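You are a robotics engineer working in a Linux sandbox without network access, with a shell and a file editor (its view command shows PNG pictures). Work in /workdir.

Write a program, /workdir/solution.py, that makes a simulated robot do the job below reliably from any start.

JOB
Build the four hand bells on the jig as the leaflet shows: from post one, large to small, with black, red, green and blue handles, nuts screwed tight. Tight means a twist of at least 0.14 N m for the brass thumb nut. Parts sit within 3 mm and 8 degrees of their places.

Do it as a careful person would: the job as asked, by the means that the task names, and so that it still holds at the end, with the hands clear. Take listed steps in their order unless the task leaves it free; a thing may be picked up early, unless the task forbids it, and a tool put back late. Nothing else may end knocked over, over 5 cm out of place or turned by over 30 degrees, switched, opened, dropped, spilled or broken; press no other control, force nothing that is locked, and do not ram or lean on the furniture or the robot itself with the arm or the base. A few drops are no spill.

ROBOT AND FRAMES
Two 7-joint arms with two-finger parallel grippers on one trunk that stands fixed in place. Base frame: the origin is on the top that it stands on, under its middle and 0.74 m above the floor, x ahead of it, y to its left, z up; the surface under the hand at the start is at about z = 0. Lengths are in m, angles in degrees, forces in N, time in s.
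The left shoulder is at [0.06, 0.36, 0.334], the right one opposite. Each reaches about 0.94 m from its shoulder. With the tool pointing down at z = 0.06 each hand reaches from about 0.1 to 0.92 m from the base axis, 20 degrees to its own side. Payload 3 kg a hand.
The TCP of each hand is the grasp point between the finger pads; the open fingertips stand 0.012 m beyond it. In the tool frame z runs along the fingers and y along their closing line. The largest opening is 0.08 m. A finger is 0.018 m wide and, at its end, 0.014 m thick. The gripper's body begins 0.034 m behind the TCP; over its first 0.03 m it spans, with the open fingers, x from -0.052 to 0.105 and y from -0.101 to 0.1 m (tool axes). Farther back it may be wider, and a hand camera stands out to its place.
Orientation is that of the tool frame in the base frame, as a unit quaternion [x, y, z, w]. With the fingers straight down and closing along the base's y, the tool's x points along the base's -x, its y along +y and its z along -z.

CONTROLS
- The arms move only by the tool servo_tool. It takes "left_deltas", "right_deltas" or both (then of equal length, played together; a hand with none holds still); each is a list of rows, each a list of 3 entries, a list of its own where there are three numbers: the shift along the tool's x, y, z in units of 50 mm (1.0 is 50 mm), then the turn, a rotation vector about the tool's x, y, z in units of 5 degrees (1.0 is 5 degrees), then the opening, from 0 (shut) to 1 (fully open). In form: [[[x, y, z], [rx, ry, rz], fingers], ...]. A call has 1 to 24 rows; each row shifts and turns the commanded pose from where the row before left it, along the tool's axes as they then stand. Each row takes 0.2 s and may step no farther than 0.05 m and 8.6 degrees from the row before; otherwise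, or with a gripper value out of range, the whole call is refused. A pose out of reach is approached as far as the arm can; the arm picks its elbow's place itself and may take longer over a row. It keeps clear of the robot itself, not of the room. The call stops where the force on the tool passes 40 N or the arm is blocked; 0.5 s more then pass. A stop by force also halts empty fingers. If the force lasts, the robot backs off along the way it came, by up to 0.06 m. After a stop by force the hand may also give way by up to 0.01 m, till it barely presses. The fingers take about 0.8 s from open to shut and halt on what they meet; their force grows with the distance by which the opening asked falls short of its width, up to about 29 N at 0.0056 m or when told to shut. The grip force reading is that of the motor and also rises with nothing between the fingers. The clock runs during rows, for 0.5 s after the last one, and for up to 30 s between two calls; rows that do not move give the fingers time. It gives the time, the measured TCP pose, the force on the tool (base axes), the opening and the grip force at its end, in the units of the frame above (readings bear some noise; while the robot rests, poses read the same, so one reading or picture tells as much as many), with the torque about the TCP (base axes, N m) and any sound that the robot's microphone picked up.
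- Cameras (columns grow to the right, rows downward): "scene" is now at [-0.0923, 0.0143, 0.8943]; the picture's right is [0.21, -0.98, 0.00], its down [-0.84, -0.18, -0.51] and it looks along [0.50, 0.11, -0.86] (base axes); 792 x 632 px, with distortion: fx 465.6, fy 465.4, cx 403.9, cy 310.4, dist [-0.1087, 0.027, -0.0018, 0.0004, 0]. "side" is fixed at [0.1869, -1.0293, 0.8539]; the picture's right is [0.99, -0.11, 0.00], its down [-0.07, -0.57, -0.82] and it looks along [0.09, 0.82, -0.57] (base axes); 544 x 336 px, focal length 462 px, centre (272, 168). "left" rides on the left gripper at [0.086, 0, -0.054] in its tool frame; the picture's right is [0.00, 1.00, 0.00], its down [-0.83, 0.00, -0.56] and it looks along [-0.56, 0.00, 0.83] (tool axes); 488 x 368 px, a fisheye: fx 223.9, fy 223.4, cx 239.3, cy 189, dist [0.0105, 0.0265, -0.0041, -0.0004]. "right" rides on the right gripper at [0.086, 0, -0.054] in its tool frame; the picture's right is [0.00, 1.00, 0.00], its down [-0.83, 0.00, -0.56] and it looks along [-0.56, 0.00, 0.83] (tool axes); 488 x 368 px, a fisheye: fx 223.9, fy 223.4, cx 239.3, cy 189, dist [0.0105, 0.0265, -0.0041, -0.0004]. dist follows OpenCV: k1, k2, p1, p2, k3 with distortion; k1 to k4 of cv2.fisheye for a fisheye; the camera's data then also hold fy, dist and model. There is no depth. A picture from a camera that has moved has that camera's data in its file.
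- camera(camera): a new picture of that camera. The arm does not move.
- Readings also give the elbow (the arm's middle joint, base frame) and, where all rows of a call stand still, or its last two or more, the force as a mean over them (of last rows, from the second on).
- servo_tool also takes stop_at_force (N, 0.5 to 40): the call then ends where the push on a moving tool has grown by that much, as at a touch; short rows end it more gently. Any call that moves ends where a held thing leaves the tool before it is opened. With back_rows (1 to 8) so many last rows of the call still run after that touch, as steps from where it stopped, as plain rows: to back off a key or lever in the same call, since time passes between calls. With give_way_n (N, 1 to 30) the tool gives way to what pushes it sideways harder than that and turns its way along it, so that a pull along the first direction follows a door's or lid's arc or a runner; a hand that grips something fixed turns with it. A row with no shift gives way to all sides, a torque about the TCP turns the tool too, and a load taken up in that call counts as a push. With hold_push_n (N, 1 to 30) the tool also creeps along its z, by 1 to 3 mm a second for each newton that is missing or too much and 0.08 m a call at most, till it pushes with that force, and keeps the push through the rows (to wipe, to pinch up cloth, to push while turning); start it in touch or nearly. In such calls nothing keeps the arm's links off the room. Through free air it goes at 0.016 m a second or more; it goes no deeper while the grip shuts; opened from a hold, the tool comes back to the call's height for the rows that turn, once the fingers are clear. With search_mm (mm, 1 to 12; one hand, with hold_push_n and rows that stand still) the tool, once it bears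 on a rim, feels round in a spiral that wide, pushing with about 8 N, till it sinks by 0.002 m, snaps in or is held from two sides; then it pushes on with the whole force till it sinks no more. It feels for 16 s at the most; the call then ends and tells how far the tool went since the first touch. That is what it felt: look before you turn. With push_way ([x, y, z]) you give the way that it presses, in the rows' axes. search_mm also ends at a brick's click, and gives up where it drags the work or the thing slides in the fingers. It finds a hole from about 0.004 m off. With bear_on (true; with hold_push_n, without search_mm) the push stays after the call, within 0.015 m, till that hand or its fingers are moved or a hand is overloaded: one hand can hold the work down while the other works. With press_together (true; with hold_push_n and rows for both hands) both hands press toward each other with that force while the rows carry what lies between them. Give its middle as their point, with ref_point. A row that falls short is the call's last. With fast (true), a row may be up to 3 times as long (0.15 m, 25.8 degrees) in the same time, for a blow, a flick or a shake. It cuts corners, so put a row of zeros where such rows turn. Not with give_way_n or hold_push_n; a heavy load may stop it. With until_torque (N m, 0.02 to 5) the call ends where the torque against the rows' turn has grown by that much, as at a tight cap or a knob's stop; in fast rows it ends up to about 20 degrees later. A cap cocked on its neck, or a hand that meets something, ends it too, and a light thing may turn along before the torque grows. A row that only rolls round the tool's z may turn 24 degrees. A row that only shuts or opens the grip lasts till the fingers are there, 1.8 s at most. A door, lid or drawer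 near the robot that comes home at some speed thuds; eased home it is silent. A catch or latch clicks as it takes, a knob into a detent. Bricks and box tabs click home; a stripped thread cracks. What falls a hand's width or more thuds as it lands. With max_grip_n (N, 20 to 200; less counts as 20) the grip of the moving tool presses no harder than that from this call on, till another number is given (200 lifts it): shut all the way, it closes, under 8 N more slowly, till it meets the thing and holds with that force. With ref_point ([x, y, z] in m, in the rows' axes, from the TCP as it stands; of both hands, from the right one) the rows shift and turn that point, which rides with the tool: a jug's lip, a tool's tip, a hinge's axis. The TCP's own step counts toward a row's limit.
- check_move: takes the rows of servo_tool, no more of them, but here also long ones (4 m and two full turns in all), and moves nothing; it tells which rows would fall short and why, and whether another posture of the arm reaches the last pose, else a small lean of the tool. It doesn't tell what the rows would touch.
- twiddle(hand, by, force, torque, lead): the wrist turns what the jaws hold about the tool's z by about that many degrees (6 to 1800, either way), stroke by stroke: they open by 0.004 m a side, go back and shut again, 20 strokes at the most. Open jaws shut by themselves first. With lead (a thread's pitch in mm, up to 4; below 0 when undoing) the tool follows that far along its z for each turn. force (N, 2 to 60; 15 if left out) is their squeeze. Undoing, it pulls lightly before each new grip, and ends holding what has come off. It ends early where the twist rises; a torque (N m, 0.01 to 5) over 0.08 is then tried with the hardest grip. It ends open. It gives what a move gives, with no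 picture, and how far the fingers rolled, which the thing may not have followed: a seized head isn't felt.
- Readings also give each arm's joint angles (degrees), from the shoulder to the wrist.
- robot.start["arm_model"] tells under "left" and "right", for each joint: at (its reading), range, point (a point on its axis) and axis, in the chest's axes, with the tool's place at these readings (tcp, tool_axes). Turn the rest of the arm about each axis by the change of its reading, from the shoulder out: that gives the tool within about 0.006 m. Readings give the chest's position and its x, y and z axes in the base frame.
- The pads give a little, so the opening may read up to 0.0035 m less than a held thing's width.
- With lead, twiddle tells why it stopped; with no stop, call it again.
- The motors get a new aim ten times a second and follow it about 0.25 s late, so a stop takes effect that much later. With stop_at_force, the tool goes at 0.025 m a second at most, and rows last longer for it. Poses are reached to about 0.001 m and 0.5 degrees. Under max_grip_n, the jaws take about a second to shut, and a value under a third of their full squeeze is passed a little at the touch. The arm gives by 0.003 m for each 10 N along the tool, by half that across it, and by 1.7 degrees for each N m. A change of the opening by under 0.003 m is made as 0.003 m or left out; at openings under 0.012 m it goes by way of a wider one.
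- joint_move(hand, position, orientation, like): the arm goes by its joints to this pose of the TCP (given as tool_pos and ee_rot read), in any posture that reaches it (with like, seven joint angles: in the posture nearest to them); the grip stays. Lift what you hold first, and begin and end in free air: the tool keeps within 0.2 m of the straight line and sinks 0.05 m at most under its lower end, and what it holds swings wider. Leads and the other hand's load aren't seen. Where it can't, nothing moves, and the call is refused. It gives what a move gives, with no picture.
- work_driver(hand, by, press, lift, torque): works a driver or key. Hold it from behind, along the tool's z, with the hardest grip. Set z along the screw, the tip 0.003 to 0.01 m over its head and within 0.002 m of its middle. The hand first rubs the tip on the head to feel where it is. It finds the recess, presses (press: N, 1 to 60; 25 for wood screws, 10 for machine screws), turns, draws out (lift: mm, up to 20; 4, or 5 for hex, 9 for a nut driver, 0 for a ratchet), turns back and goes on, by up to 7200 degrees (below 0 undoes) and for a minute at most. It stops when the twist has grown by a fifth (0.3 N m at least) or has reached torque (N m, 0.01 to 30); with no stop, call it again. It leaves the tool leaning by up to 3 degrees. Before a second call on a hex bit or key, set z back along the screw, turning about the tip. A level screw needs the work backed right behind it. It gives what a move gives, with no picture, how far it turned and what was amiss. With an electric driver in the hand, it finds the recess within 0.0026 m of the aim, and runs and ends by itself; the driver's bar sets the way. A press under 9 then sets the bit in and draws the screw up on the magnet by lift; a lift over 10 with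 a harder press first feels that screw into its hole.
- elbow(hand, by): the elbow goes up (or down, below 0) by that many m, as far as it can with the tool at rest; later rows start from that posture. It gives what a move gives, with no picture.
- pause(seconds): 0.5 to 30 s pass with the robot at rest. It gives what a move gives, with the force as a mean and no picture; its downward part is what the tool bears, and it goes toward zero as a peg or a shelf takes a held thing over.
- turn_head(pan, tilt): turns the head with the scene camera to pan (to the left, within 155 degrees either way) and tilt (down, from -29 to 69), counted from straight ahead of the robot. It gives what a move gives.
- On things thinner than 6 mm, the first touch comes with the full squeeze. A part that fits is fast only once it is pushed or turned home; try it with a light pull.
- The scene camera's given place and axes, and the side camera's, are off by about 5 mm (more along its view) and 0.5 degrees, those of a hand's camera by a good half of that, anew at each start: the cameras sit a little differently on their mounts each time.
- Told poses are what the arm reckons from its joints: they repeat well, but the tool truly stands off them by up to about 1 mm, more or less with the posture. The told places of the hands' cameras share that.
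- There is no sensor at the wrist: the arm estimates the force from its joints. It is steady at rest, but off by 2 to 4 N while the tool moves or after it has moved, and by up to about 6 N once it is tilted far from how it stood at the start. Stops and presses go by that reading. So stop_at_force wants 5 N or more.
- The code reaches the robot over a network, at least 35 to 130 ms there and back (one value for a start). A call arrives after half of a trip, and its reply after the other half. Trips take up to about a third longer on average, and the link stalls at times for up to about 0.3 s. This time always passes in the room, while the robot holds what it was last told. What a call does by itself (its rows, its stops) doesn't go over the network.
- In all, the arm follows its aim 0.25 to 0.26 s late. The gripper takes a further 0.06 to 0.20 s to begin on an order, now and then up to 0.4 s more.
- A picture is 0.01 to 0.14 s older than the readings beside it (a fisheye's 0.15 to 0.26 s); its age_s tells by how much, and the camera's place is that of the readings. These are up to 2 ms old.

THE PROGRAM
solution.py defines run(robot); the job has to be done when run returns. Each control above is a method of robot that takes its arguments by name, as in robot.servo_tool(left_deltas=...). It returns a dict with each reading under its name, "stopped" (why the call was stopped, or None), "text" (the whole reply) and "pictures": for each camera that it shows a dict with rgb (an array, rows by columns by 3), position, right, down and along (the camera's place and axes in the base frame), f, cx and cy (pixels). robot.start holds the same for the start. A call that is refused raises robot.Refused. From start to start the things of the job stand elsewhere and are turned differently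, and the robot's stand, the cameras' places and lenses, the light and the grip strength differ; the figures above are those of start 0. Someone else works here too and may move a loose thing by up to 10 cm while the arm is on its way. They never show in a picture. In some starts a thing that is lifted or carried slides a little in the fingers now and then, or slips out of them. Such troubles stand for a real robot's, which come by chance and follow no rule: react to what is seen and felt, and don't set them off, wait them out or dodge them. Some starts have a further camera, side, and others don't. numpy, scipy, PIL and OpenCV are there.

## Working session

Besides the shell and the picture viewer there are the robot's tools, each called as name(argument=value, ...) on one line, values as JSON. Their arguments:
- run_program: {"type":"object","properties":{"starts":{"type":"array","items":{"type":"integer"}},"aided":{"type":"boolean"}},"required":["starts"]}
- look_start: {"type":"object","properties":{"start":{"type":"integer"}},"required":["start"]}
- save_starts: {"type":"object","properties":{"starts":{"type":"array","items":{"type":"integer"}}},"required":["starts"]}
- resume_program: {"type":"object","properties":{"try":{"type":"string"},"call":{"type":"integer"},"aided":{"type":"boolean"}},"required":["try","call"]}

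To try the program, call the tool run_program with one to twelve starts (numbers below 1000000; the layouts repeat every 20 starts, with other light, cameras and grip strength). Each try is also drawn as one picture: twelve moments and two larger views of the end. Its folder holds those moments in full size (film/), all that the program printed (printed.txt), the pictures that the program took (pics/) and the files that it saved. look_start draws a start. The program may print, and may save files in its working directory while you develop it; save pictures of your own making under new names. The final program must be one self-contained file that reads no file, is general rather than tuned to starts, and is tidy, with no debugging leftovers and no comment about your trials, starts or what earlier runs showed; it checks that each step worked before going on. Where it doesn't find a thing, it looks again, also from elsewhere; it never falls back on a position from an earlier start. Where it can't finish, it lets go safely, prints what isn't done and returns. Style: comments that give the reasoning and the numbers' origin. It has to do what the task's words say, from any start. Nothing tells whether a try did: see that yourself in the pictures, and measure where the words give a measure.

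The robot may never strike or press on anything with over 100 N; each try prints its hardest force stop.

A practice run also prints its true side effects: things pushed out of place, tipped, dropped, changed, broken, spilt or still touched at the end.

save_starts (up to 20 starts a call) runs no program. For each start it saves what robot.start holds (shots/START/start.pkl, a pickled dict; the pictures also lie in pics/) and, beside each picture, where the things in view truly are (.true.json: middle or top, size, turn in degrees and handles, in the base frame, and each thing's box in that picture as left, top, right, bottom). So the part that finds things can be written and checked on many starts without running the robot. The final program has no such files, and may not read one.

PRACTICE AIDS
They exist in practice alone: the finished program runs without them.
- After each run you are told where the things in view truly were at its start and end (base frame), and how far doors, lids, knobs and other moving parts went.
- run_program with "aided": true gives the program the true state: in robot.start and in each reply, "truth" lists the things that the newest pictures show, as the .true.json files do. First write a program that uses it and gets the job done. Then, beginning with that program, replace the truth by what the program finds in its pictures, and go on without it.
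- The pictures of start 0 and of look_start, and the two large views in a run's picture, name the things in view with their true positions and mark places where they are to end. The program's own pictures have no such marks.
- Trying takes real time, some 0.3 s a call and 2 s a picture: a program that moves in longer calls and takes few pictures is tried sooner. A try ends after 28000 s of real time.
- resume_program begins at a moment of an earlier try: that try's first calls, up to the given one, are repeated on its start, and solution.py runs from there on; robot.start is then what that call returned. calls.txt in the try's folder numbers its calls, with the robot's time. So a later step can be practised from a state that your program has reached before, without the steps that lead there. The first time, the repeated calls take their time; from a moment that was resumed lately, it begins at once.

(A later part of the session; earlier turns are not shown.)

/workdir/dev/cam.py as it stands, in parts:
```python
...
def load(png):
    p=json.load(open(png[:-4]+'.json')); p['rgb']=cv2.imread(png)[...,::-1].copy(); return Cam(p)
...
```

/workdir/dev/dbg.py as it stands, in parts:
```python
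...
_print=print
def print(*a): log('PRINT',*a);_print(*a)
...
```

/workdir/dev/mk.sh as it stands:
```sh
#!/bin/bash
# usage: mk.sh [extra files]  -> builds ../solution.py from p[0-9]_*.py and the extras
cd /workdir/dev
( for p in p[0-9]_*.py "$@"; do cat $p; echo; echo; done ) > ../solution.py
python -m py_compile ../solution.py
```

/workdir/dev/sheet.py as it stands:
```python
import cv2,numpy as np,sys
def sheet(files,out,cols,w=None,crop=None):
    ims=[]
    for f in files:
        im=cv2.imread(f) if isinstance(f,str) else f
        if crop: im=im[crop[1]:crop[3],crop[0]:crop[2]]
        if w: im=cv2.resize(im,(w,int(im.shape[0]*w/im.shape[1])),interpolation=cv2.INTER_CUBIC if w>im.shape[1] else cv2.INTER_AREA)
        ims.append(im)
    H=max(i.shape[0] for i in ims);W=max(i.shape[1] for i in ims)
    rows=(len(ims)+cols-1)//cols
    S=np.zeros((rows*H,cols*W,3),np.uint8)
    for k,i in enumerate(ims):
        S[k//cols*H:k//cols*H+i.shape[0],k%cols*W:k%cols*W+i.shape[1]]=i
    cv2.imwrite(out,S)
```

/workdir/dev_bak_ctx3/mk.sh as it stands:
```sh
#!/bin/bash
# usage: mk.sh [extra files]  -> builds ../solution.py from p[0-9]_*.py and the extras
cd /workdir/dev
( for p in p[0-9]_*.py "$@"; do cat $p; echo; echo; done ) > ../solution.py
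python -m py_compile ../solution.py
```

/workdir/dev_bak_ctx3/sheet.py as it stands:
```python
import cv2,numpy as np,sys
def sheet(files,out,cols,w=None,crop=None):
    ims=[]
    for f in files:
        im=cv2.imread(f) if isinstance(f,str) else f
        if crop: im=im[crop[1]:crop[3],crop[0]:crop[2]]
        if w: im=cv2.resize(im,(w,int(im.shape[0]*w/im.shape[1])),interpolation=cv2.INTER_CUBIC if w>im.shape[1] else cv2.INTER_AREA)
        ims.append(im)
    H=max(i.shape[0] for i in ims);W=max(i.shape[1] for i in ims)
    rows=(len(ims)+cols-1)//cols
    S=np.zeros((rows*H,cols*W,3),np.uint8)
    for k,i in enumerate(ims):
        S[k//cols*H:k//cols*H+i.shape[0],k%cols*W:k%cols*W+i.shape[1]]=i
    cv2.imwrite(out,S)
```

```bash
cd /workdir/dev; grep -v " stock\| socket\| tray 0\|STOP.*touch\| down \| pose " ../runs/015_start0/log.txt | cut -c1-170 | sed 's/ *$//' | awk 'NR>3' | head -230
```

```text
c33 p7 calibrate 0.8547 True
c41 p9 calibrate 0.8637 True
c41 p9 mounts {"left": [0.002071870609575931, -0.002625655162038491, 0.005799650083667541, 0.001088236928614344, -0.0002412195908594529, -0.002781802896195922], "right":
c49 p11 jig (294.5,191.0,0.0) -90.2000
c135 p31 PRINT no rod is to be seen within reach; trying again
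c147 p33 chosen rod@(429.2,420.5,46.0) <l (429.2,420.5,105.0) y270 p30 o12 m105>
c150 p33 hover <l (429.2,420.5,105.0) y270 p30 o12 m105>
c151 p34 recognise rod@(429.2,420.5,46.0) rod@(429.2,419.4,46.0) 0.7668
c156 p34 gap rod@(429.2,419.4,46.0) 0.0047 <l (429.2,419.4,105.0) y270 p30 o12 m105>
c160 p35 aim 0 (294.9,308.0,70.0) (0.9,-2.7,0.0) 0.7315
c163 p35 peck 0 (0.2,0.3,-7.6) 0.0047
c168 p36 recognise rod@(294.9,308.0,70.0) rod@(294.8,306.2,70.0) 0.5814
c176 p38 chosen rod@(428.7,469.8,46.0) <l (428.7,469.8,105.0) y30 p-15 o12 m111>
c179 p38 hover <l (428.7,469.8,105.0) y30 p-15 o12 m111>
c180 p39 recognise rod@(428.7,469.8,46.0) rod@(430.1,469.4,46.0) 0.5596
c185 p39 gap rod@(430.1,469.4,46.0) 0.0047 <l (430.1,469.4,105.0) y30 p-15 o12 m111>
c189 p40 aim 1 (294.6,230.0,70.0) (1.5,-2.1,0.0) 0.5970
c193 p40 peck 0 (-0.5,0.3,-4.5) 0.0047
c198 p41 recognise rod@(294.6,230.0,70.0) rod@(295.8,229.0,70.0) 0.4181
c206 p43 chosen rod@(429.2,519.5,46.0) <l (429.2,519.5,105.0) y240 p0 o12 m117>
c209 p43 hover <l (429.2,519.5,105.0) y240 p0 o12 m117>
c210 p44 recognise rod@(429.2,519.5,46.0) rod@(429.5,519.0,46.0) 0.6562
c215 p44 gap rod@(429.5,519.0,46.0) 0.0047 <l (429.5,519.0,105.0) y240 p0 o12 m117>
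c219 p45 aim 2 (294.4,152.0,70.0) (0.7,0.3,0.0) 0.6438
c223 p45 peck 0 (0.5,-0.8,-6.9) 0.0047
c228 p46 recognise rod@(294.4,152.0,70.0) rod@(295.9,151.9,70.0) 0.3707
c236 p48 chosen rod@(430.6,569.9,46.0) <l (430.6,569.9,105.0) y0 p0 o12 m117>
c239 p48 hover <l (430.6,569.9,105.0) y0 p0 o12 m117>
c240 p49 recognise rod@(430.6,569.9,46.0) rod@(430.0,568.9,46.0) 0.4201
c245 p49 gap rod@(430.0,568.9,46.0) 0.0047 <l (430.0,568.9,105.0) y0 p0 o12 m117>
c249 p50 aim 3 (294.1,74.0,70.0) (0.0,-1.9,0.0) 0.5722
c253 p50 peck 0 (0.8,0.2,-6.9) 0.0047
c258 p51 recognise rod@(294.1,74.0,70.0) rod@(293.8,72.5,70.0) 0.6278
c266 p53 chosen largest cup@(350.2,446.8,6.0) <l (350.2,446.8,41.0) y300 p30 o12 m94>
c269 p53 hover <l (350.2,446.8,41.0) y300 p30 o12 m94>
c270 p54 recognise largest cup@(350.2,446.8,6.0) largest cup@(349.6,446.4,6.0) 0.6902 0.8011
c275 p54 gap largest cup@(349.6,446.4,6.0) 0.0401 <l (349.6,446.4,41.0) y300 p30 o12 m94>
c279 p55 aim 0 (294.8,306.2,147.0) (0.8,0.2,0.0) 0.6910
c282 p55 peck 0 (0.0,0.0,-7.5) 0.0399
c287 p56 recognise largest cup@(294.8,306.2,26.0) largest cup@(295.7,306.3,26.0) 0.5657 0.7228
c295 p58 chosen large cup@(280.3,525.5,6.0) <l (280.3,525.5,37.0) y225 p-15 o12 m98>
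c298 p58 hover <l (280.3,525.5,37.0) y225 p-15 o12 m98>
c299 p59 recognise large cup@(280.3,525.5,6.0) large cup@(279.1,525.9,6.0) 0.5531 0.9855
c304 p59 gap large cup@(279.1,525.9,6.0) 0.0384 <l (279.1,525.9,37.0) y225 p-15 o12 m98>
c308 p60 aim 1 (295.8,229.0,147.0) (-0.4,-0.3,0.0) 0.5915
c311 p60 peck 0 (0.3,0.2,-7.2) 0.0384
c316 p61 recognise large cup@(295.8,229.0,30.0) large cup@(296.7,230.4,30.0) 0.4941 0.7507
c324 p63 chosen small cup@(350.1,542.2,6.0) <l (350.1,542.2,33.0) y0 p0 o12 m117>
c327 p63 hover <l (350.1,542.2,33.0) y0 p0 o12 m117>
c328 p64 recognise small cup@(350.1,542.2,6.0) small cup@(350.0,542.7,6.0) 0.5905 0.9530
c333 p64 gap small cup@(350.0,542.7,6.0) 0.0348 <l (350.0,542.7,33.0) y0 p0 o12 m117>
c337 p65 aim 2 (295.9,151.9,147.0) (-1.5,-0.8,0.0) 0.4023
c341 p65 peck 0 (-0.8,-0.0,-7.2) 0.0348
c346 p66 recognise small cup@(295.9,151.9,34.0) small cup@(293.7,151.4,34.0) 0.5141 0.7190
c354 p68 chosen smallest cup@(235.1,420.8,6.0) <l (237.7,422.3,29.0) y30 p45 o8 m28>
c357 p68 hover <l (237.7,422.3,29.0) y30 p45 o8 m28>
c358 p69 recognise smallest cup@(235.1,420.8,6.0) smallest cup@(235.6,421.1,6.0) 0.6836 0.7953
c363 p69 gap smallest cup@(235.6,421.1,6.0) 0.0338 <l (238.2,422.6,29.0) y30 p45 o8 m28>
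c367 p70 aim 3 (293.8,72.5,147.0) (0.6,-0.5,0.0) 0.7040
c370 p70 peck 0 (-0.5,0.3,-7.7) 0.0333
c375 p71 recognise smallest cup@(293.8,72.5,38.0) smallest cup@(295.9,70.1,38.0) 0.3901 0.6832
c385 p73 chosen ferrule@(354.8,-78.0,6.0) <r (354.8,-78.0,19.5) y225 p0 o12 m109>
c388 p73 hover <r (354.8,-78.0,19.5) y225 p0 o12 m109>
c389 p74 recognise ferrule@(354.8,-78.0,6.0) ferrule@(354.4,-77.2,6.0) 0.7368 0.8726
c394 p74 gap ferrule@(354.4,-77.2,6.0) 0.0184 <r (354.4,-77.2,19.5) y225 p0 o12 m109>
c398 p75 aim 0 (294.8,306.2,147.0) (0.1,1.0,0.0) 0.5314
c401 p75 peck 0 (0.2,0.4,-7.6) 0.0184
c406 p76 recognise ferrule@(294.8,306.2,75.0) ferrule@(296.2,308.3,75.0) 0.5915 0.9833
c414 p78 chosen ferrule@(304.4,-131.7,6.0) <r (304.4,-131.7,19.5) y75 p0 o12 m114>
c417 p78 hover <r (304.4,-131.7,19.5) y75 p0 o12 m114>
c418 p79 recognise ferrule@(304.4,-131.7,6.0) ferrule@(305.2,-130.5,6.0) 0.7835 0.0956
c423 p79 gap ferrule@(305.2,-130.5,6.0) 0.0182 <r (305.2,-130.5,19.5) y75 p0 o12 m114>
c427 p80 aim 1 (295.8,229.0,147.0) (0.4,0.3,0.0) 0.4949
c431 p80 peck 0 (-0.8,0.1,-7.7) 0.0182
c436 p81 recognise ferrule@(295.8,229.0,75.0) ferrule@(296.2,228.7,75.0) 0.6115 0.9911
c444 p83 chosen ferrule@(300.5,-51.3,6.0) <r (300.5,-51.3,19.5) y45 p0 o12 m117>
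c447 p83 hover <r (300.5,-51.3,19.5) y45 p0 o12 m117>
c448 p84 recognise ferrule@(300.5,-51.3,6.0) ferrule@(301.3,-51.1,6.0) 0.6472 0.8481
c453 p84 gap ferrule@(301.3,-51.1,6.0) 0.0179 <r (301.3,-51.1,19.5) y45 p0 o12 m117>
c457 p85 aim 2 (295.9,151.9,147.0) (-2.1,1.0,0.0) 0.4880
c460 p85 peck 0 (0.2,0.1,-8.1) 0.0179
c465 p86 recognise ferrule@(295.9,151.9,75.0) ferrule@(295.4,153.7,75.0) 0.4432 0.9435
c473 p88 chosen ferrule@(202.6,-189.6,0.0) None
c481 p90 chosen ferrule@(202.8,-189.6,0.0) None
c481 p90 chosen ferrule@(358.0,-149.1,6.0) <r (358.0,-149.1,21.4) y60 p15 o12 m111>
c484 p90 hover <r (358.0,-149.1,21.4) y60 p15 o12 m111>
c485 p91 recognise ferrule@(358.0,-149.1,6.0) ferrule@(358.1,-143.2,6.0) 0.4801 0.0000
c485 p91 PRINT the ferrule is not where it was seen; trying again
c494 p93 chosen ferrule@(202.4,-189.8,0.0) None
c502 p95 chosen ferrule@(203.1,-189.1,0.0) None
c502 p95 chosen ferrule@(358.5,-149.8,6.0) <r (358.5,-149.8,21.4) y90 p15 o6 m94>
c505 p95 hover <r (358.5,-149.8,21.4) y90 p15 o6 m94>
c506 p96 recognise ferrule@(358.5,-149.8,6.0) ferrule@(357.8,-143.3,6.0) 0.4640 0.0000
c506 p96 PRINT the ferrule is not where it was seen; trying again
c515 p98 chosen ferrule@(202.2,-189.8,0.0) None
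c523 p100 chosen ferrule@(203.1,-189.5,0.0) None
c523 p100 chosen ferrule@(358.6,-149.1,6.0) <r (358.6,-149.1,22.4) y30 p30 o12 m88>
c526 p100 hover <r (358.6,-149.1,22.4) y30 p30 o12 m88>
c527 p101 recognise ferrule@(358.6,-149.1,6.0) ferrule@(358.0,-143.8,6.0) 0.4498 0.0000
c527 p101 PRINT the ferrule is not where it was seen; trying again
c536 p103 chosen ferrule@(202.3,-189.4,0.0) None
c544 p105 chosen ferrule@(202.9,-189.5,0.0) None
c544 p105 chosen ferrule@(358.7,-149.1,6.0) <r (357.2,-146.5,21.4) y120 p15 o8 m64>
c547 p105 hover <r (357.2,-146.5,21.4) y120 p15 o8 m64>
c548 p106 recognise ferrule@(358.7,-149.1,6.0) ferrule@(359.7,-142.8,6.0) 0.4298 0.0000
c548 p106 PRINT the ferrule is not where it was seen; trying again
c557 p108 chosen ferrule@(202.1,-189.8,0.0) None
c565 p110 chosen ferrule@(203.2,-189.1,0.0) None
c573 p112 chosen ferrule@(203.2,-190.7,0.0) None
c581 p114 chosen ferrule@(410.1,-71.0,14.9)ax97/90 <r (412.5,-65.6,19.5) y7 p0 o8 m90>
c585 p115 lying ferrule@(410.1,-71.0,14.9)ax97/90 ferrule@(416.1,-75.4,14.9)ax129/90 0.3198
c585 p115 PRINT the ferrule does not lie as it seemed to; trying again
c594 p117 chosen ferrule@(202.4,-189.6,0.0) None
c602 p119 chosen ferrule@(203.0,-189.4,0.0) None
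c610 p121 chosen ferrule@(203.2,-190.7,0.0) None
c618 p123 chosen ferrule@(410.6,-71.0,14.9)ax97/90 <r (413.0,-65.6,19.5) y7 p0 o8 m29>
c622 p124 lying ferrule@(410.6,-71.0,14.9)ax97/90 ferrule@(415.7,-75.7,14.9)ax123/90 0.2430
c622 p124 PRINT the ferrule does not lie as it seemed to; trying again
c631 p126 chosen ferrule@(202.6,-189.8,0.0) None
c639 p128 chosen ferrule@(202.7,-189.6,0.0) None
c647 p130 chosen ferrule@(202.6,-190.2,0.0) None
c655 p132 chosen ferrule@(410.6,-71.0,14.9)ax97/90 <r (413.0,-65.6,19.5) y7 p0 o8 m-31>
c659 p133 lying ferrule@(410.6,-71.0,14.9)ax97/90 ferrule@(416.1,-74.9,14.9)ax129/90 0.2953
c659 p133 PRINT the ferrule does not lie as it seemed to; trying again
c668 p135 chosen ferrule@(202.6,-189.8,0.0) None
c676 p137 chosen ferrule@(202.6,-189.6,0.0) None
c684 p139 chosen ferrule@(202.8,-190.5,0.0) None
c692 p141 chosen ferrule@(410.6,-71.5,14.9)ax97/90 <r (413.0,-66.1,19.5) y7 p0 o8 m-92>
c696 p142 lying ferrule@(410.6,-71.5,14.9)ax97/90 ferrule@(407.9,-69.4,14.9)ax35/90 0.2711
c696 p142 PRINT the ferrule does not lie as it seemed to; trying again
c705 p144 chosen ferrule@(202.4,-189.5,0.0) None
c713 p146 chosen ferrule@(203.2,-189.1,0.0) None
c721 p148 chosen ferrule@(203.3,-190.5,0.0) None
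c787 p164 PRINT no ferrule is to be seen within reach; trying again
c799 p166 chosen ferrule@(202.4,-189.6,0.0) None
c807 p168 chosen ferrule@(203.2,-189.4,0.0) None
c815 p170 chosen ferrule@(202.9,-190.8,0.0) None
c881 p186 PRINT no ferrule is to be seen within reach; trying again
c893 p188 chosen black handle@(230.5,-251.0,0.0) <r (230.5,-251.0,40.0) y60 p45 o12 m90>
c896 p188 hover <r (230.5,-251.0,40.0) y60 p45 o12 m90>
c897 p189 recognise black handle@(230.5,-251.0,0.0) black handle@(231.9,-249.3,0.0) 0.6537 0.9907
c902 p189 gap black handle@(231.9,-249.3,0.0) 0.0215 <r (231.9,-249.3,40.0) y60 p45 o12 m90>
c906 p190 aim 0 (294.8,306.2,147.0) (-0.7,0.8,0.0) 0.6862
c909 p190 peck 0 (0.2,-0.3,-7.8) 0.0215
c914 p191 recognise black handle@(294.8,306.2,85.0) black handle@(294.0,306.3,85.0) 0.7282 0.3375
c931 p195 chosen red handle@(411.5,-63.6,6.0) <r (411.5,-63.6,46.0) y150 p15 o12 m110>
c934 p195 hover <r (411.5,-63.6,46.0) y150 p15 o12 m110>
c935 p196 recognise red handle@(411.5,-63.6,6.0) red handle@(410.4,-62.4,6.0) 0.8142 1.0000
c940 p196 gap red handle@(410.4,-62.4,6.0) 0.0219 <r (410.4,-62.4,46.0) y150 p15 o12 m110>
c944 p197 aim 1 (295.8,229.0,147.0) (-1.5,0.5,0.0) 0.5297
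c948 p197 peck 0 (-0.7,-0.2,0.9) 0.0219
c951 p197 peck 1 (0.9,-1.1,-8.1) 0.0219
c956 p198 recognise red handle@(295.8,229.0,85.0) red handle@(295.7,229.2,85.0) 0.6035 0.7205
c964 p200 chosen green handle@(368.5,-212.0,6.0) <r (368.5,-212.0,46.0) y0 p0 o12 m116>
c967 p200 hover <r (368.5,-212.0,46.0) y0 p0 o12 m116>
c968 p201 recognise green handle@(368.5,-212.0,6.0) green handle@(368.8,-210.3,6.0) 0.8562 1.0000
c973 p201 gap green handle@(368.8,-210.3,6.0) 0.0203 <r (368.8,-210.3,46.0) y0 p0 o12 m116>
c977 p202 aim 2 (295.9,151.9,147.0) (-0.7,-0.4,0.0) 0.4755
c980 p202 peck 0 (0.3,-0.2,-7.5) 0.0203
c985 p203 recognise green handle@(295.9,151.9,85.0) green handle@(294.0,153.2,85.0) 0.6471 0.8889
c993 p205 chosen nut@(259.5,-96.5,6.0) <r (259.5,-96.5,19.5) y0 p0 o12 m117>
c996 p205 hover <r (259.5,-96.5,19.5) y0 p0 o12 m117>
c997 p206 recognise nut@(259.5,-96.5,6.0) nut@(259.9,-95.6,6.0) 0.6064 0.9021
c1002 p206 gap nut@(259.9,-95.6,6.0) 0.0201 <r (259.9,-95.6,19.5) y0 p0 o12 m117>
c1006 p207 aim 0 (294.8,306.2,147.0) (-0.5,0.5,0.0) 0.7022
c1009 p207 peck 0 (-0.4,0.2,-5.1) 0.0201
c1013 p208 recognise nut@(294.8,306.2,141.5) nut@(294.0,307.7,141.5) 0.8180 0.8066
c1013 p208 PRINT no hand can turn the nut on post 1
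c1015 p208 PRINT no hand can turn the nut on post 1
c1017 p208 PRINT no hand can turn the nut on post 1
c1026 p210 chosen nut@(358.7,-130.5,16.4)ax-91/90 <r (358.6,-138.3,22.0) y89 p-22 o7 m144>
c1030 p211 lying nut@(358.7,-130.5,16.4)ax-91/90 nut@(359.2,-129.5,16.4)ax-91/90 0.8684
c1038 p211 gap nut@(359.2,-129.5,16.4)ax-91/90 0.0201 <r (359.1,-137.3,22.0) y89 p-22 o7 m144>
c1039 p211 set_down <r (339.3,-78.6,21.8) y140 p45 o12 m366> nut@(340.8,-79.9,13.3)ax-40/23
c1052 p213 chosen nut@(340.0,-80.0,6.0) <r (340.0,-80.0,19.5) y30 p0 o12 m117>
c1055 p213 hover <r (340.0,-80.0,19.5) y30 p0 o12 m117>
c1056 p214 recognise nut@(340.0,-80.0,6.0) nut@(340.3,-79.1,6.0) 0.5898 0.9276
c1061 p214 gap nut@(340.3,-79.1,6.0) 0.0201 <r (340.3,-79.1,19.5) y30 p0 o12 m117>
c1065 p215 aim 1 (295.8,229.0,147.0) (-0.2,0.7,0.0) 0.7034
c1069 p215 peck 0 (0.4,0.0,-5.5) 0.0201
c1073 p216 recognise nut@(295.8,229.0,141.5) nut@(295.6,228.7,141.5) 0.6716 0.7624
c1076 p216 hover <r (295.6,228.7,152.5) y0 p0 o12 m105>
c1077 p217 recognise nut@(295.6,228.7,141.5) nut@(295.7,229.0,141.5) 0.6304 0.7378
c1080 p217 twiddle {'stopped': None, 't': 1540.5, 'hardest press of base, trunk or arm so far': '82 N', 'stops so far': 1, 'fingers rolled': 900.0, 'strokes': 6, 'picture
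c1081 p217 twiddle {'stopped': None, 't': 1600.1, 'hardest press of base, trunk or arm so far': '82 N', 'stops so far': 1, 'fingers rolled': 900.0, 'strokes': 6, 'picture
c1082 p217 STOP twiddle the twist at the wrist rose to the torque asked for
c1082 p217 twiddle {'stopped': 'the twist at the wrist rose to the torque asked for', 't': 1635.7, 'hardest press of base, trunk or arm so far': '82 N', 'stops so far': 1
c1091 p219 chosen nut@(268.5,-259.5,10.4)ax0/90 None
c1091 p219 chosen nut@(246.4,-22.3,16.4)ax-129/90 <r (242.9,-26.6,29.5) y51 p0 o12 m37>
c1095 p220 lying nut@(246.4,-22.3,16.4)ax-129/90 nut@(246.9,-22.3,16.4)ax-129/90 0.8643
c1103 p220 gap nut@(246.9,-22.3,16.4)ax-129/90 0.0186 <r (243.4,-26.6,29.5) y51 p0 o12 m-23>
c1104 p220 STOP servo_tool stopped in row 2 (right hand): the held thing left the tool; the comma
c1113 p222 chosen nut@(268.5,-259.0,10.4)ax0/90 None
c1113 p222 chosen nut@(245.8,-22.4,16.4)ax-126/90 <r (242.6,-26.8,29.5) y54 p0 o12 m-83>
c1117 p223 lying nut@(245.8,-22.4,16.4)ax-126/90 nut@(246.4,-22.3,16.4)ax-129/90 0.8688
c1125 p223 gap nut@(246.4,-22.3,16.4)ax-129/90 0.0188 <r (242.9,-26.6,29.5) y51 p0 o12 m-143>
c1126 p223 STOP servo_tool stopped in row 2 (right hand): the held thing left the tool; the comma
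c1135 p225 chosen nut@(268.5,-259.5,10.4)ax0/90 None
c1135 p225 chosen nut@(245.8,-22.4,16.4)ax-126/90 <r (242.6,-26.8,29.5) y54 p0 o12 m-203>
c1139 p226 lying nut@(245.8,-22.4,16.4)ax-126/90 nut@(246.4,-21.8,16.4)ax-129/90 0.8708
c1147 p226 gap nut@(246.4,-21.8,16.4)ax-129/90 0.0188 <r (242.9,-26.1,29.5) y51 p0 o12 m-263>
c1148 p226 STOP servo_tool stopped in row 2 (right hand): the held thing left the tool; the comma
c1157 p228 chosen nut@(268.5,-259.7,10.4)ax3/90 None
c1157 p228 chosen nut@(246.4,-24.3,16.4)ax-129/90 <r (242.9,-28.6,29.5) y51 p0 o12 m-323>
c1161 p229 lying nut@(246.4,-24.3,16.4)ax-129/90 nut@(246.4,-23.3,16.4)ax-129/90 0.8697
c1169 p229 gap nut@(246.4,-23.3,16.4)ax-129/90 0.0175 <r (242.9,-27.6,29.5) y51 p0 o12 m-383>
c1170 p229 STOP servo_tool stopped in row 3 (right hand): the held thing left the tool; the comma
c1179 p231 chosen nut@(268.5,-259.0,10.4)ax0/90 None
c1187 p233 chosen nut@(269.0,-259.7,10.4)ax3/90 None
c1203 p237 chosen nut@(267.5,-258.0,10.4)ax0/90 None
c1261 p251 PRINT no nut is to be seen within reach; trying again
c1273 p253 chosen nut@(268.5,-259.5,10.4)ax0/90 None
c1281 p255 chosen nut@(269.0,-259.0,10.4)ax0/90 None
c1297 p259 chosen nut@(267.5,-258.0,10.4)ax0/90 None
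c1355 p273 PRINT no nut is to be seen within reach; trying again
c1360 p273 PRINT [5, 5, 4, 2] [False, True, False, False]
c1360 p273 cpu 257.2800
```

```bash
cd /workdir/dev; grep "twiddle {" ../runs/015_start0/log.txt | cut -c1-420; grep -n " stock\| tray\| socket" ../runs/015_start0/log.txt | head -24 | cut -c1-330; head -30 ../runs/015_start0/calls.txt; ls ../runs/015_start0; grep -rh "hardest press" ../runs/*/printed.txt | sort | uniq -c
```

```text
c1080 p217 twiddle {'stopped': None, 't': 1540.5, 'hardest press of base, trunk or arm so far': '82 N', 'stops so far': 1, 'fingers rolled': 900.0, 'strokes': 6, 'pictures': {}} (294.8,228.8,150.0) [-0.16, 0.1, 0.11]
c1081 p217 twiddle {'stopped': None, 't': 1600.1, 'hardest press of base, trunk or arm so far': '82 N', 'stops so far': 1, 'fingers rolled': 900.0, 'strokes': 6, 'pictures': {}} (294.6,228.5,149.2) [-0.18, 0.16, 0.11]
c1082 p217 twiddle {'stopped': 'the twist at the wrist rose to the torque asked for', 't': 1635.7, 'hardest press of base, trunk or arm so far': '82 N', 'stops so far': 1, 'fingers rolled': 363.0, 'strokes': 4, 'pictures': {}} (295.8,228.5,149.3) [-0.01, 0.12, 0.19]
1:c15 p3 tray 0.6299
3:c23 p5 tray 0.6030
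5:c23 p5 socket -0.4315
6:c23 p5 socket -0.4542
7:c23 p5 socket -0.4335
8:c23 p5 socket -0.4466
9:c23 p5 stock (334.5,494.5,0.0) 0.0000 small cup@(350.1,542.3,6.0) largest cup@(350.0,446.7,6.0) large cup@(280.2,525.9,6.0) smallest cup@(235.1,420.8,6.0) rod@(429.5,419.9,46.0) rod@(428.4,470.0,46.0) rod@(429.1,519.6,46.0) rod@(430.7,570.1,46.0)
11:c33 p7 tray 0.5296
13:c41 p9 tray 0.6511
15:c41 p9 stock (324.5,-123.0,0.0) -0.2000 nut@(259.5,-96.5,6.0) nut@(358.7,-131.0,16.4)ax-91/90 blue handle@(323.0,-195.0,6.0) nut@(268.0,-259.5,10.4)ax0/90 green handle@(368.5,-212.0,6.0) ferrule@(354.5,-77.9,6.0) ferrule@(304.4,-131.8,6.0) nut@(245.8,-22.4,16.4)ax-126/90 black handle@(230.5,-251.5,0.0) ferrule@(300.6,-51.7,6.
19:c61 p13 stock (334.5,494.5,0.0) 0.0000 large cup@(279.9,525.9,6.0) small cup@(349.9,542.8,6.0) smallest cup@(235.4,421.2,6.0) largest cup@(350.0,446.3,6.0) rod@(429.5,419.9,46.0) rod@(428.4,470.0,46.0) rod@(429.1,519.6,46.0)
20:c69 p15 stock (334.5,494.5,0.0) 0.0000 smallest cup@(235.2,420.4,6.0) large cup@(280.0,525.4,6.0) largest cup@(350.0,446.3,6.0) small cup@(350.0,542.1,6.0) rod@(428.4,470.0,46.0) rod@(429.1,519.6,46.0)
21:c77 p17 stock (334.5,494.5,0.0) 0.0000 small cup@(350.4,542.9,6.0) largest cup@(349.0,445.5,6.0) smallest cup@(235.2,420.4,6.0)
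22:c85 p19 stock (334.5,494.5,0.0) 0.0000 largest cup@(350.2,446.7,6.0) small cup@(350.5,542.4,6.0) smallest cup@(235.2,420.4,6.0)
23:c93 p21 stock (334.5,494.5,0.0) 0.0000 largest cup@(350.2,446.7,6.0) small cup@(350.5,542.4,6.0) smallest cup@(235.2,420.4,6.0)
24:c101 p23 stock (334.5,494.5,0.0) 0.0000 largest cup@(350.2,446.7,6.0) small cup@(350.5,542.4,6.0) smallest cup@(235.2,420.4,6.0)
25:c111 p25 stock (334.5,494.5,0.0) 0.0000 largest cup@(350.2,446.7,6.0) small cup@(350.5,542.4,6.0) smallest cup@(235.2,420.4,6.0)
26:c119 p27 stock (334.5,494.5,0.0) 0.0000 largest cup@(350.2,446.7,6.0) small cup@(350.5,542.4,6.0) smallest cup@(235.2,420.4,6.0)
27:c127 p29 stock (334.5,494.5,0.0) 0.0000 largest cup@(350.2,446.7,6.0) small cup@(350.5,542.4,6.0) smallest cup@(235.2,420.4,6.0)
28:c135 p31 stock (334.5,494.5,0.0) 0.0000 largest cup@(350.2,446.7,6.0) small cup@(350.5,542.4,6.0) smallest cup@(235.2,420.4,6.0)
30:c147 p33 tray 0.5989
31:c147 p33 socket -0.4190
32:c147 p33 socket -0.4228
33:c147 p33 socket -0.4584
1 1.0 s servo_tool
2 2.9 s joint_move
3 3.6 s servo_tool
4 4.3 s servo_tool
5 6.5 s joint_move
6 7.2 s servo_tool
7 8.4 s turn_head
8 8.7 s camera
9 12.3 s joint_move
10 13.1 s servo_tool
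11 13.5 s camera
12 14.3 s servo_tool
13 15.9 s joint_move
14 16.6 s servo_tool
15 17.1 s camera
16 19.4 s servo_tool
17 20.7 s joint_move
18 21.7 s servo_tool
19 22.1 s camera
20 23.1 s servo_tool
21 24.4 s joint_move
22 25.3 s servo_tool
23 25.8 s camera
24 29.4 s servo_tool
25 31.0 s joint_move
26 31.7 s servo_tool
27 34.7 s joint_move
28 35.4 s servo_tool
29 35.9 s camera
30 37.5 s servo_tool
calls.txt
film
film.png
log.txt
pics
printed.txt
solution.py
truth.jsonl
```

View /workdir/runs/015_start0/film.png

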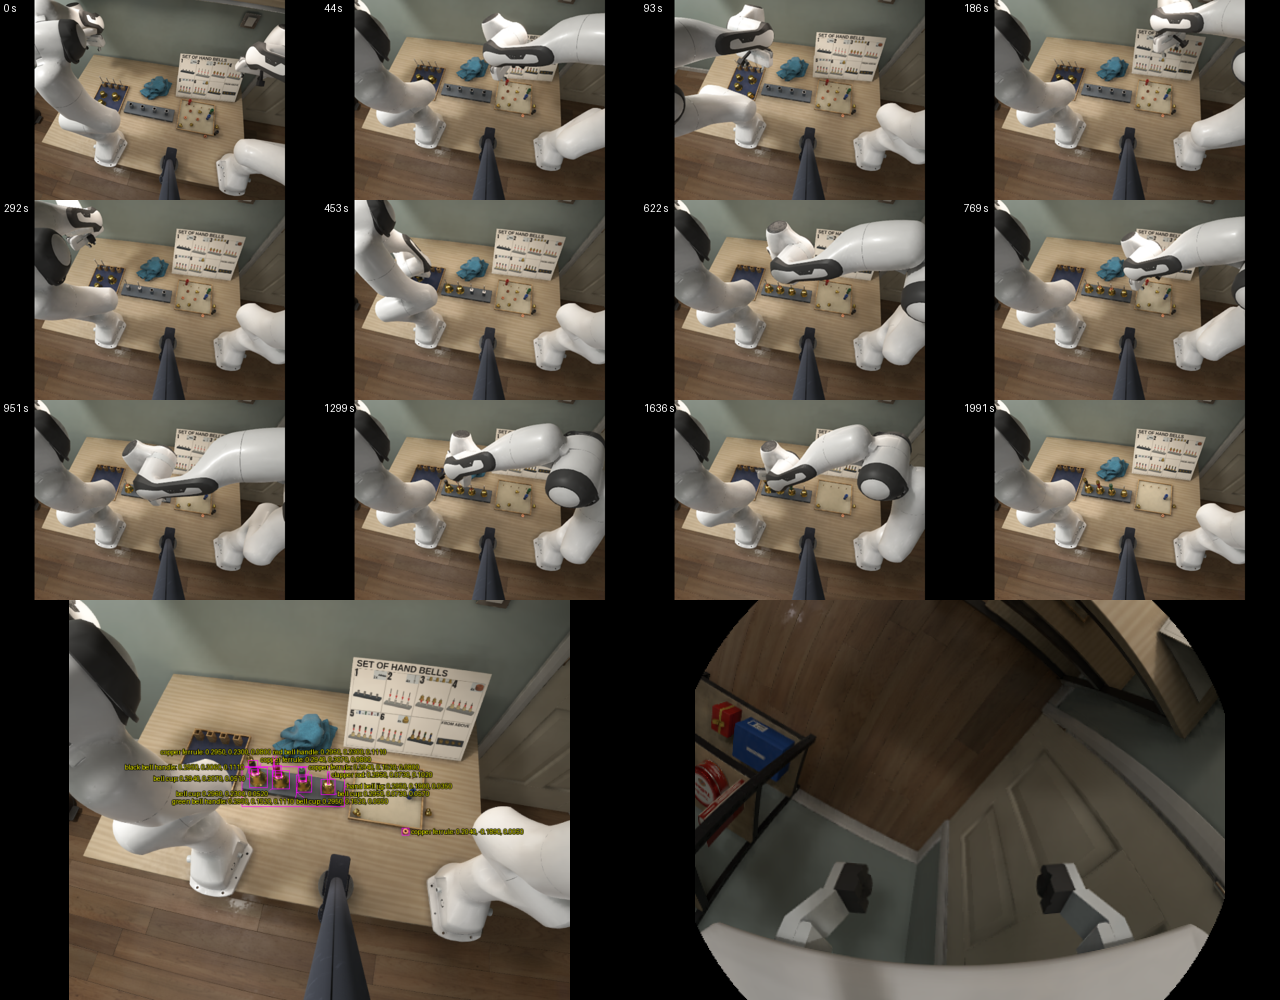

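```bash
cd /workdir/dev; sed -n 16,19p ../runs/015_start0/log.txt | cut -c1-200; grep STOP ../runs/015_start0/log.txt | cut -c1-150; sed -n 41,66p ../runs/015_start0/calls.txt | tr '\n' ';'; echo; sed -n 41,66p ../runs/013_start0/calls.txt | tr '\n' ';'; cat ../runs/015_start0/printed.txt | head -5;  cat ../runs/014_start0/printed.txt | cut -c1-200 | head -50; cat x.py
```

```text
c41 p9 mounts {"left": [0.002071870609575931, -0.002625655162038491, 0.005799650083667541, 0.001088236928614344, -0.0002412195908594529, -0.002781802896195922], "right": [0.0003900618236262185, 0.0026
c49 p11 jig (294.5,191.0,0.0) -90.2000
c51 p11 STOP joint_move stopped (right hand): the arm was blocked; the commanded pose is now t
c61 p13 stock (334.5,494.5,0.0) 0.0000 large cup@(279.9,525.9,6.0) small cup@(349.9,542.8,6.0) smallest cup@(235.4,421.2,6.0) largest cup@(350.0,446.3,6.0) rod@(429.5,419.9,46.0) rod@(428.4,470.0,46.0
c51 p11 STOP joint_move stopped (right hand): the arm was blocked; the commanded pose is now t
c193 p40 STOP servo_tool stopped in row 6 (left hand): touch li
c402 p75 STOP servo_tool stopped in row 3 (right hand): touch l
c461 p85 STOP servo_tool stopped in row 3 (right hand): touch l
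c910 p190 STOP servo_tool stopped in row 2 (right hand): touch l
c948 p197 STOP servo_tool stopped in row 5 (right hand): touch l
c981 p202 STOP servo_tool stopped in row 12 (right hand): touch 
c1082 p217 STOP twiddle the twist at the wrist rose to the torque asked for
c1104 p220 STOP servo_tool stopped in row 2 (right hand): the held thing left the tool; the comma
c1126 p223 STOP servo_tool stopped in row 2 (right hand): the held thing left the tool; the comma
c1148 p226 STOP servo_tool stopped in row 2 (right hand): the held thing left the tool; the comma
c1170 p229 STOP servo_tool stopped in row 3 (right hand): the held thing left the tool; the comma
41 51.2 s camera;42 54.9 s servo_tool;43 57.6 s joint_move;44 58.9 s servo_tool;45 59.4 s camera;46 61.6 s servo_tool;47 66.8 s joint_move;48 68.9 s servo_tool;49 69.3 s camera;50 73.3 s servo_tool;51 75.5 s joint_move;52 76.3 s servo_tool;53 79.4 s joint_move;54 80.2 s servo_tool;55 81.5 s joint_move;56 82.5 s servo_tool;57 82.9 s camera;58 84.1 s servo_tool;59 86.1 s joint_move;60 87.8 s servo_tool;61 88.3 s camera;62 90.0 s servo_tool;63 92.8 s joint_move;64 93.8 s servo_tool;65 94.2 s camera;66 95.2 s servo_tool;
41 49.7 s camera;42 52.1 s servo_tool;43 54.8 s joint_move;44 56.2 s servo_tool;45 56.6 s camera;46 58.0 s servo_tool;47 63.2 s joint_move;48 64.6 s servo_tool;49 65.3 s camera;50 68.2 s servo_tool;51 72.3 s joint_move;52 73.0 s servo_tool;53 75.0 s joint_move;54 76.0 s servo_tool;55 76.4 s camera;56 77.6 s servo_tool;57 79.4 s joint_move;58 80.4 s servo_tool;59 80.8 s camera;60 84.9 s servo_tool;61 87.4 s joint_move;62 88.5 s servo_tool;63 89.0 s camera;64 89.8 s servo_tool;65 90.5 s servo_tool;66 91.3 s servo_tool;no rod is to be seen within reach; trying again
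the ferrule is not where it was seen; trying again
the ferrule is not where it was seen; trying again
the ferrule is not where it was seen; trying again
the ferrule is not where it was seen; trying again
55 0X 30ok 60ok 90ok 120ok 150ok 180ok
90 0X 30ok 60X 90X 120ok 150ok 180ok
60 ok
90 ok
120 ok
table [0.2002, 0.0002, 0.0124] [1.2, 0.4, 0.8]
floor [0.3248, -0.0781, 0.018] [0.6, 0.5, -0.3]
rim [0.3252, -0.0084, 0.0353] [0.4, -0.6, 1.0]
peg [0.3927, -0.1488, 0.0333] [-1.0, 0.8, 0.3]
plate [0.3201, 0.1103, 0.0356] [0.5, 0.6, 0.8]
def run(robot):
    b=Builder(robot);L,R=b.arms['left'],b.arms['right']
    b.park(L);b.park(R)
    p=np.array([0.2952,0.3074,0.27])
    for py in (55,90):
        L.go(at(SHOULDER['left']+0.45*heading(py),0.33),hand_axes(py))
        out=[]
        for y in (0,30,60,90,120,150,180):
            try: R.go(np.array([0.4,0,0.27]),hand_axes(y));R.go(p,hand_axes(y));out.append(f'{y}ok')
            except Trouble as e: out.append(f'{y}X')
        _print(py,*out)
    R.go(np.array([0.4,0,0.27]),hand_axes(60));L.go(at(SHOULDER['left']+0.45*heading(55),0.33),hand_axes(55))
    R.go(p,hand_axes(0,15));R.move(at(p,0.22));R.move(p)
    for y in (60,90,120):
        try:R.go(p,hand_axes(y));_print(y,'ok')
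        except Trouble as e:_print(y,e)
    T=Frame(np.array([0.3245,-0.123,0]),-0.2,*SMALL_TRAY_SIZE)
    R.opening=0.0
    for name,q in (('table',np.array([0.2,0.0,0])),('floor',T.point(0.0,0.045,0)),('rim',T.point(0,0.1145,0)),('peg',T.point(*PEGS[1],0)),('plate',np.array([0.32,0.11,0]))):
        R.go(at(q,0.05),hand_axes(30));R.lower_to(0.0,step=1*MM)
        r=robot.pause(seconds=0.5);_print(name,r['right_tool_pos'],r['right_ft_force'])
        R.move(at(R.point,0.1))
```

```bash
cd /workdir/dev; cat > x.py <<'E'
def run(robot):
    s=robot.start
    _print({k:v for k,v in s.items() if k.startswith('right') or k.startswith('left_j') or k in('stopped',) or 'press' in k})
    robot.turn_head(pan=-60,tilt=35)
    robot.camera(camera='scene');robot.camera(camera='right')
    try: robot.camera(camera='side')
    except Exception as e: _print(e)
E
./mk.sh dbg.py x.py; python - <<'E'
import json,glob
for f in sorted(glob.glob('/workdir/runs/015_start0/pics/04[59]*.json')): print(f,json.load(open(f)))
E
```

```text
/workdir/runs/015_start0/pics/049_right.json {'position': [0.2972, -0.0932, 0.2806], 'right': [-0.9186, 0.3951, -0.0035], 'down': [0.3915, 0.9114, 0.1267], 'along': [0.0533, 0.115, -0.9919], 'f': 223.9, 'cx': 239.3, 'cy': 189.0, 'fy': 223.4, 'dist': [0.0105, 0.0265, -0.0041, -0.0004], 'model': 'fisheye', 'age_s': 0.205}
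```

resume_program(try="015_start0", call=51)

```text
start 0: the program ran to its end; ended at 78 s after 4 calls; force stops 0; side effects: none; picture: runs/016_start0/film.png
truly, at the start (base frame, m): hand bell jig middle [0.295, 0.19, 0.035], turned -90.0 degrees; clapper rod middle [0.43, 0.57, 0.078], turned -90.0 degrees; bell cup middle [0.35, 0.447, 0.031], turned 90.0 degrees; copper ferrule middle [0.301, -0.051, 0.011], turned -50.0 degrees; black bell handle middle [0.232, -0.25, 0.026], turned 118.0 degrees; clapper rod middle [0.43, 0.52, 0.078], turned -90.0 degrees; bell cup middle [0.28, 0.526, 0.029], turned 17.0 degrees; copper ferrule middle [0.355, -0.078, 0.011], turned -146.0 degrees; red bell handle middle [0.41, -0.063, 0.032], turned -92.0 degrees; clapper rod middle [0.43, 0.47, 0.078], turned -90.0 degrees; bell cup middle [0.35, 0.543, 0.027], turned 90.0 degrees; copper ferrule middle [0.305, -0.131, 0.011], turned -7.0 degrees; green bell handle middle [0.369, -0.211, 0.032], turned 7.0 degrees; clapper rod middle [0.43, 0.42, 0.078], turned -90.0 degrees; bell cup middle [0.235, 0.421, 0.025], turned 58.0 degrees; copper ferrule middle [0.204, -0.189, 0.005], turned -171.0 degrees
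truly, at the end (base frame, m): hand bell jig middle [0.295, 0.19, 0.035], turned -90.0 degrees; clapper rod middle [0.43, 0.57, 0.078], turned -90.0 degrees; bell cup middle [0.35, 0.447, 0.031], turned 90.0 degrees; copper ferrule middle [0.301, -0.051, 0.011], turned -50.0 degrees; black bell handle middle [0.232, -0.25, 0.026], turned 118.0 degrees; clapper rod middle [0.43, 0.52, 0.078], turned -90.0 degrees; bell cup middle [0.28, 0.526, 0.029], turned 17.0 degrees; copper ferrule middle [0.355, -0.078, 0.011], turned -146.0 degrees; red bell handle middle [0.41, -0.063, 0.032], turned -92.0 degrees; clapper rod middle [0.43, 0.47, 0.078], turned -90.0 degrees; bell cup middle [0.35, 0.543, 0.027], turned 90.0 degrees; copper ferrule middle [0.305, -0.131, 0.011], turned -7.0 degrees; green bell handle middle [0.369, -0.211, 0.032], turned 7.0 degrees; clapper rod middle [0.43, 0.42, 0.078], turned -90.0 degrees; bell cup middle [0.235, 0.421, 0.025], turned 58.0 degrees; copper ferrule middle [0.204, -0.189, 0.005], turned -171.0 degrees
{'stopped': 'stopped (right hand): the arm was blocked; the commanded pose is now the measured one', 'left_joint angles': [-48.6, -16.5, -6.0, 136.9, -2.0, 59.7, 1.5], 'right_tool_pos': [0.5179, -0.1666, 0.3855], 'right_ee_rot': [-0.702, 0.705, 0.098, -0.005], 'right_ft_force': [0.0, -0.1, -0.4], 'right_torque': [-0.03, 0.08, -0.02], 'right_finger_gap': 0.08, 'right_grasp_force': 0.1, 'right_joint angles': [30.5, -7.8, -10.6, 118.7, 8.8, 74.4, -72.5], 'right_elbow': [0.1, -0.354, 0.6579], 'hardest press of base, trunk or arm so far': '82 N'}
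```

```bash
cd /workdir/dev; ls ../runs/016_start0/pics ../runs/016_start0/film; python - <<'E'
from lib import *
ims=[cv2.imread(f) for f in sorted(glob.glob('/workdir/runs/016_start0/pics/*.png'))[-3:]]+[cv2.imread(sorted(glob.glob('/workdir/runs/016_start0/film/*.png'))[0])]
sheet(ims,'a.png',2,700)
E
```

```text
../runs/016_start0/film:
00_0s.png
01_6s.png
02_19s.png
03_25s.png
04_31s.png
05_37s.png
06_50s.png
07_55s.png
08_62s.png
09_67s.png
10_77s.png
11_78s.png

../runs/016_start0/pics:
066_scene.json
066_scene.png
067_right.json
067_right.png
068_side.json
068_side.png
```

View /workdir/dev/a.png

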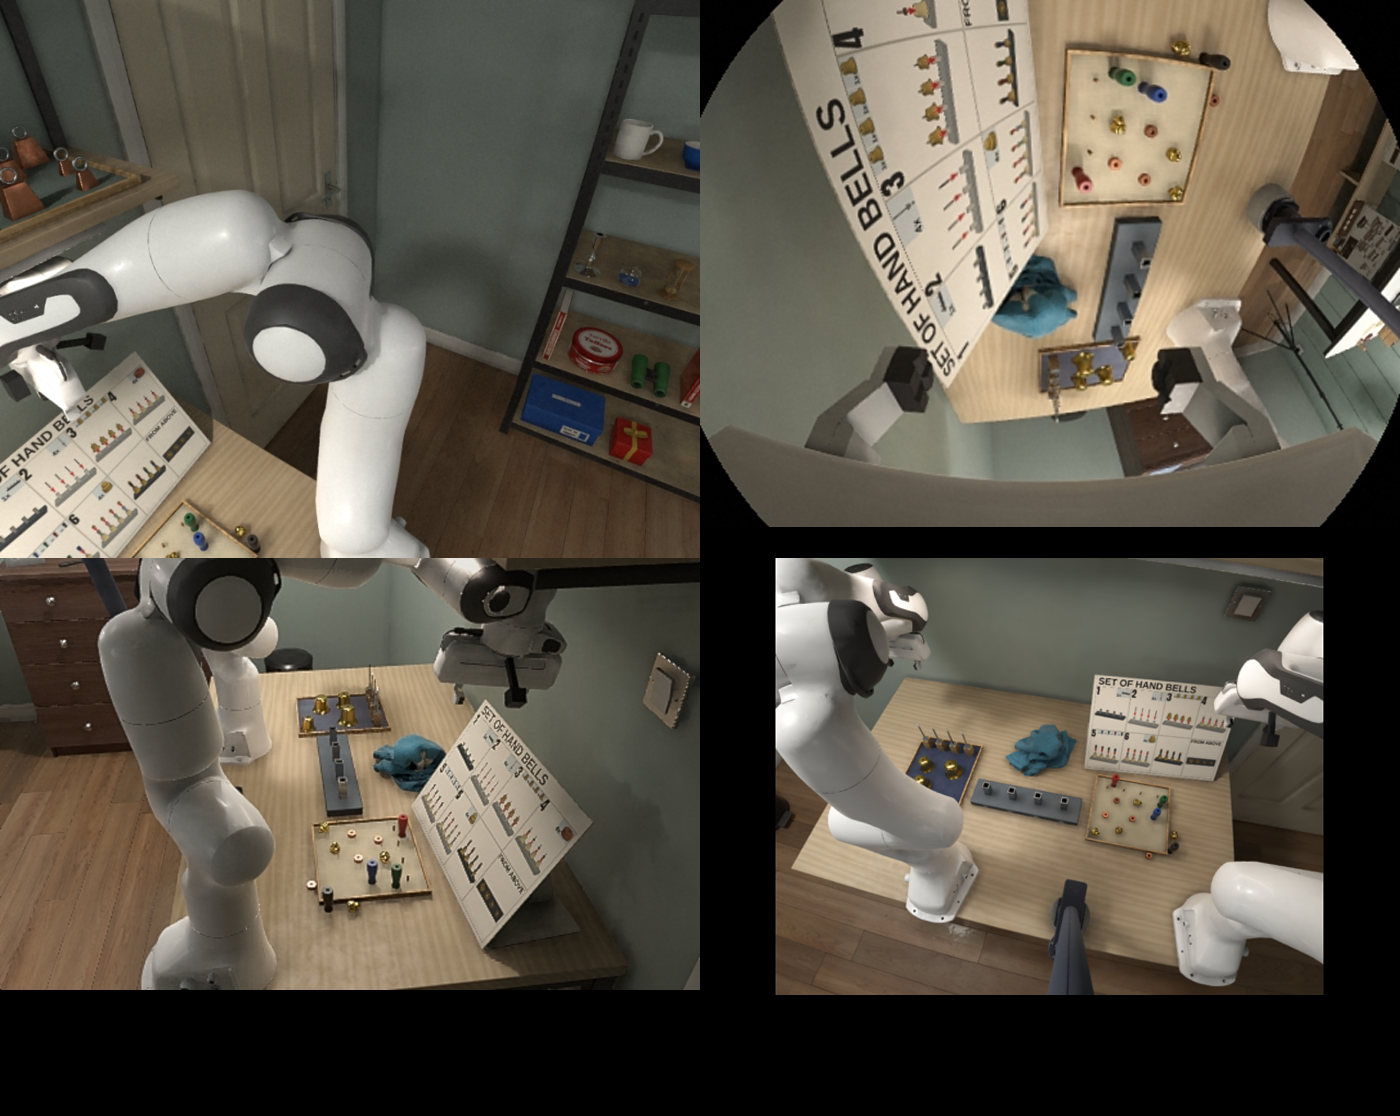

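```bash
cd /workdir/dev; ls ../shots | tr '\n' ' '; ls ../shots/1/pics; python - <<'E'
from lib import *
ims=[]
for s in range(20):
    im=cv2.imread(glob.glob(f'/workdir/shots/{s}/pics/*scene.png')[0]);cv2.putText(im,str(s),(5,60),0,2,(0,255,255),4);ims.append(im)
sheet(ims,'a.png',5,350)
E
```

```text
0 1 10 11 12 13 14 15 16 17 18 19 2 3 4 5 6 7 8 9 000_left.json
000_left.png
000_left.true.json
000_right.json
000_right.png
000_right.true.json
000_scene.json
000_scene.png
000_scene.true.json
000_side.json
000_side.png
000_side.true.json
```

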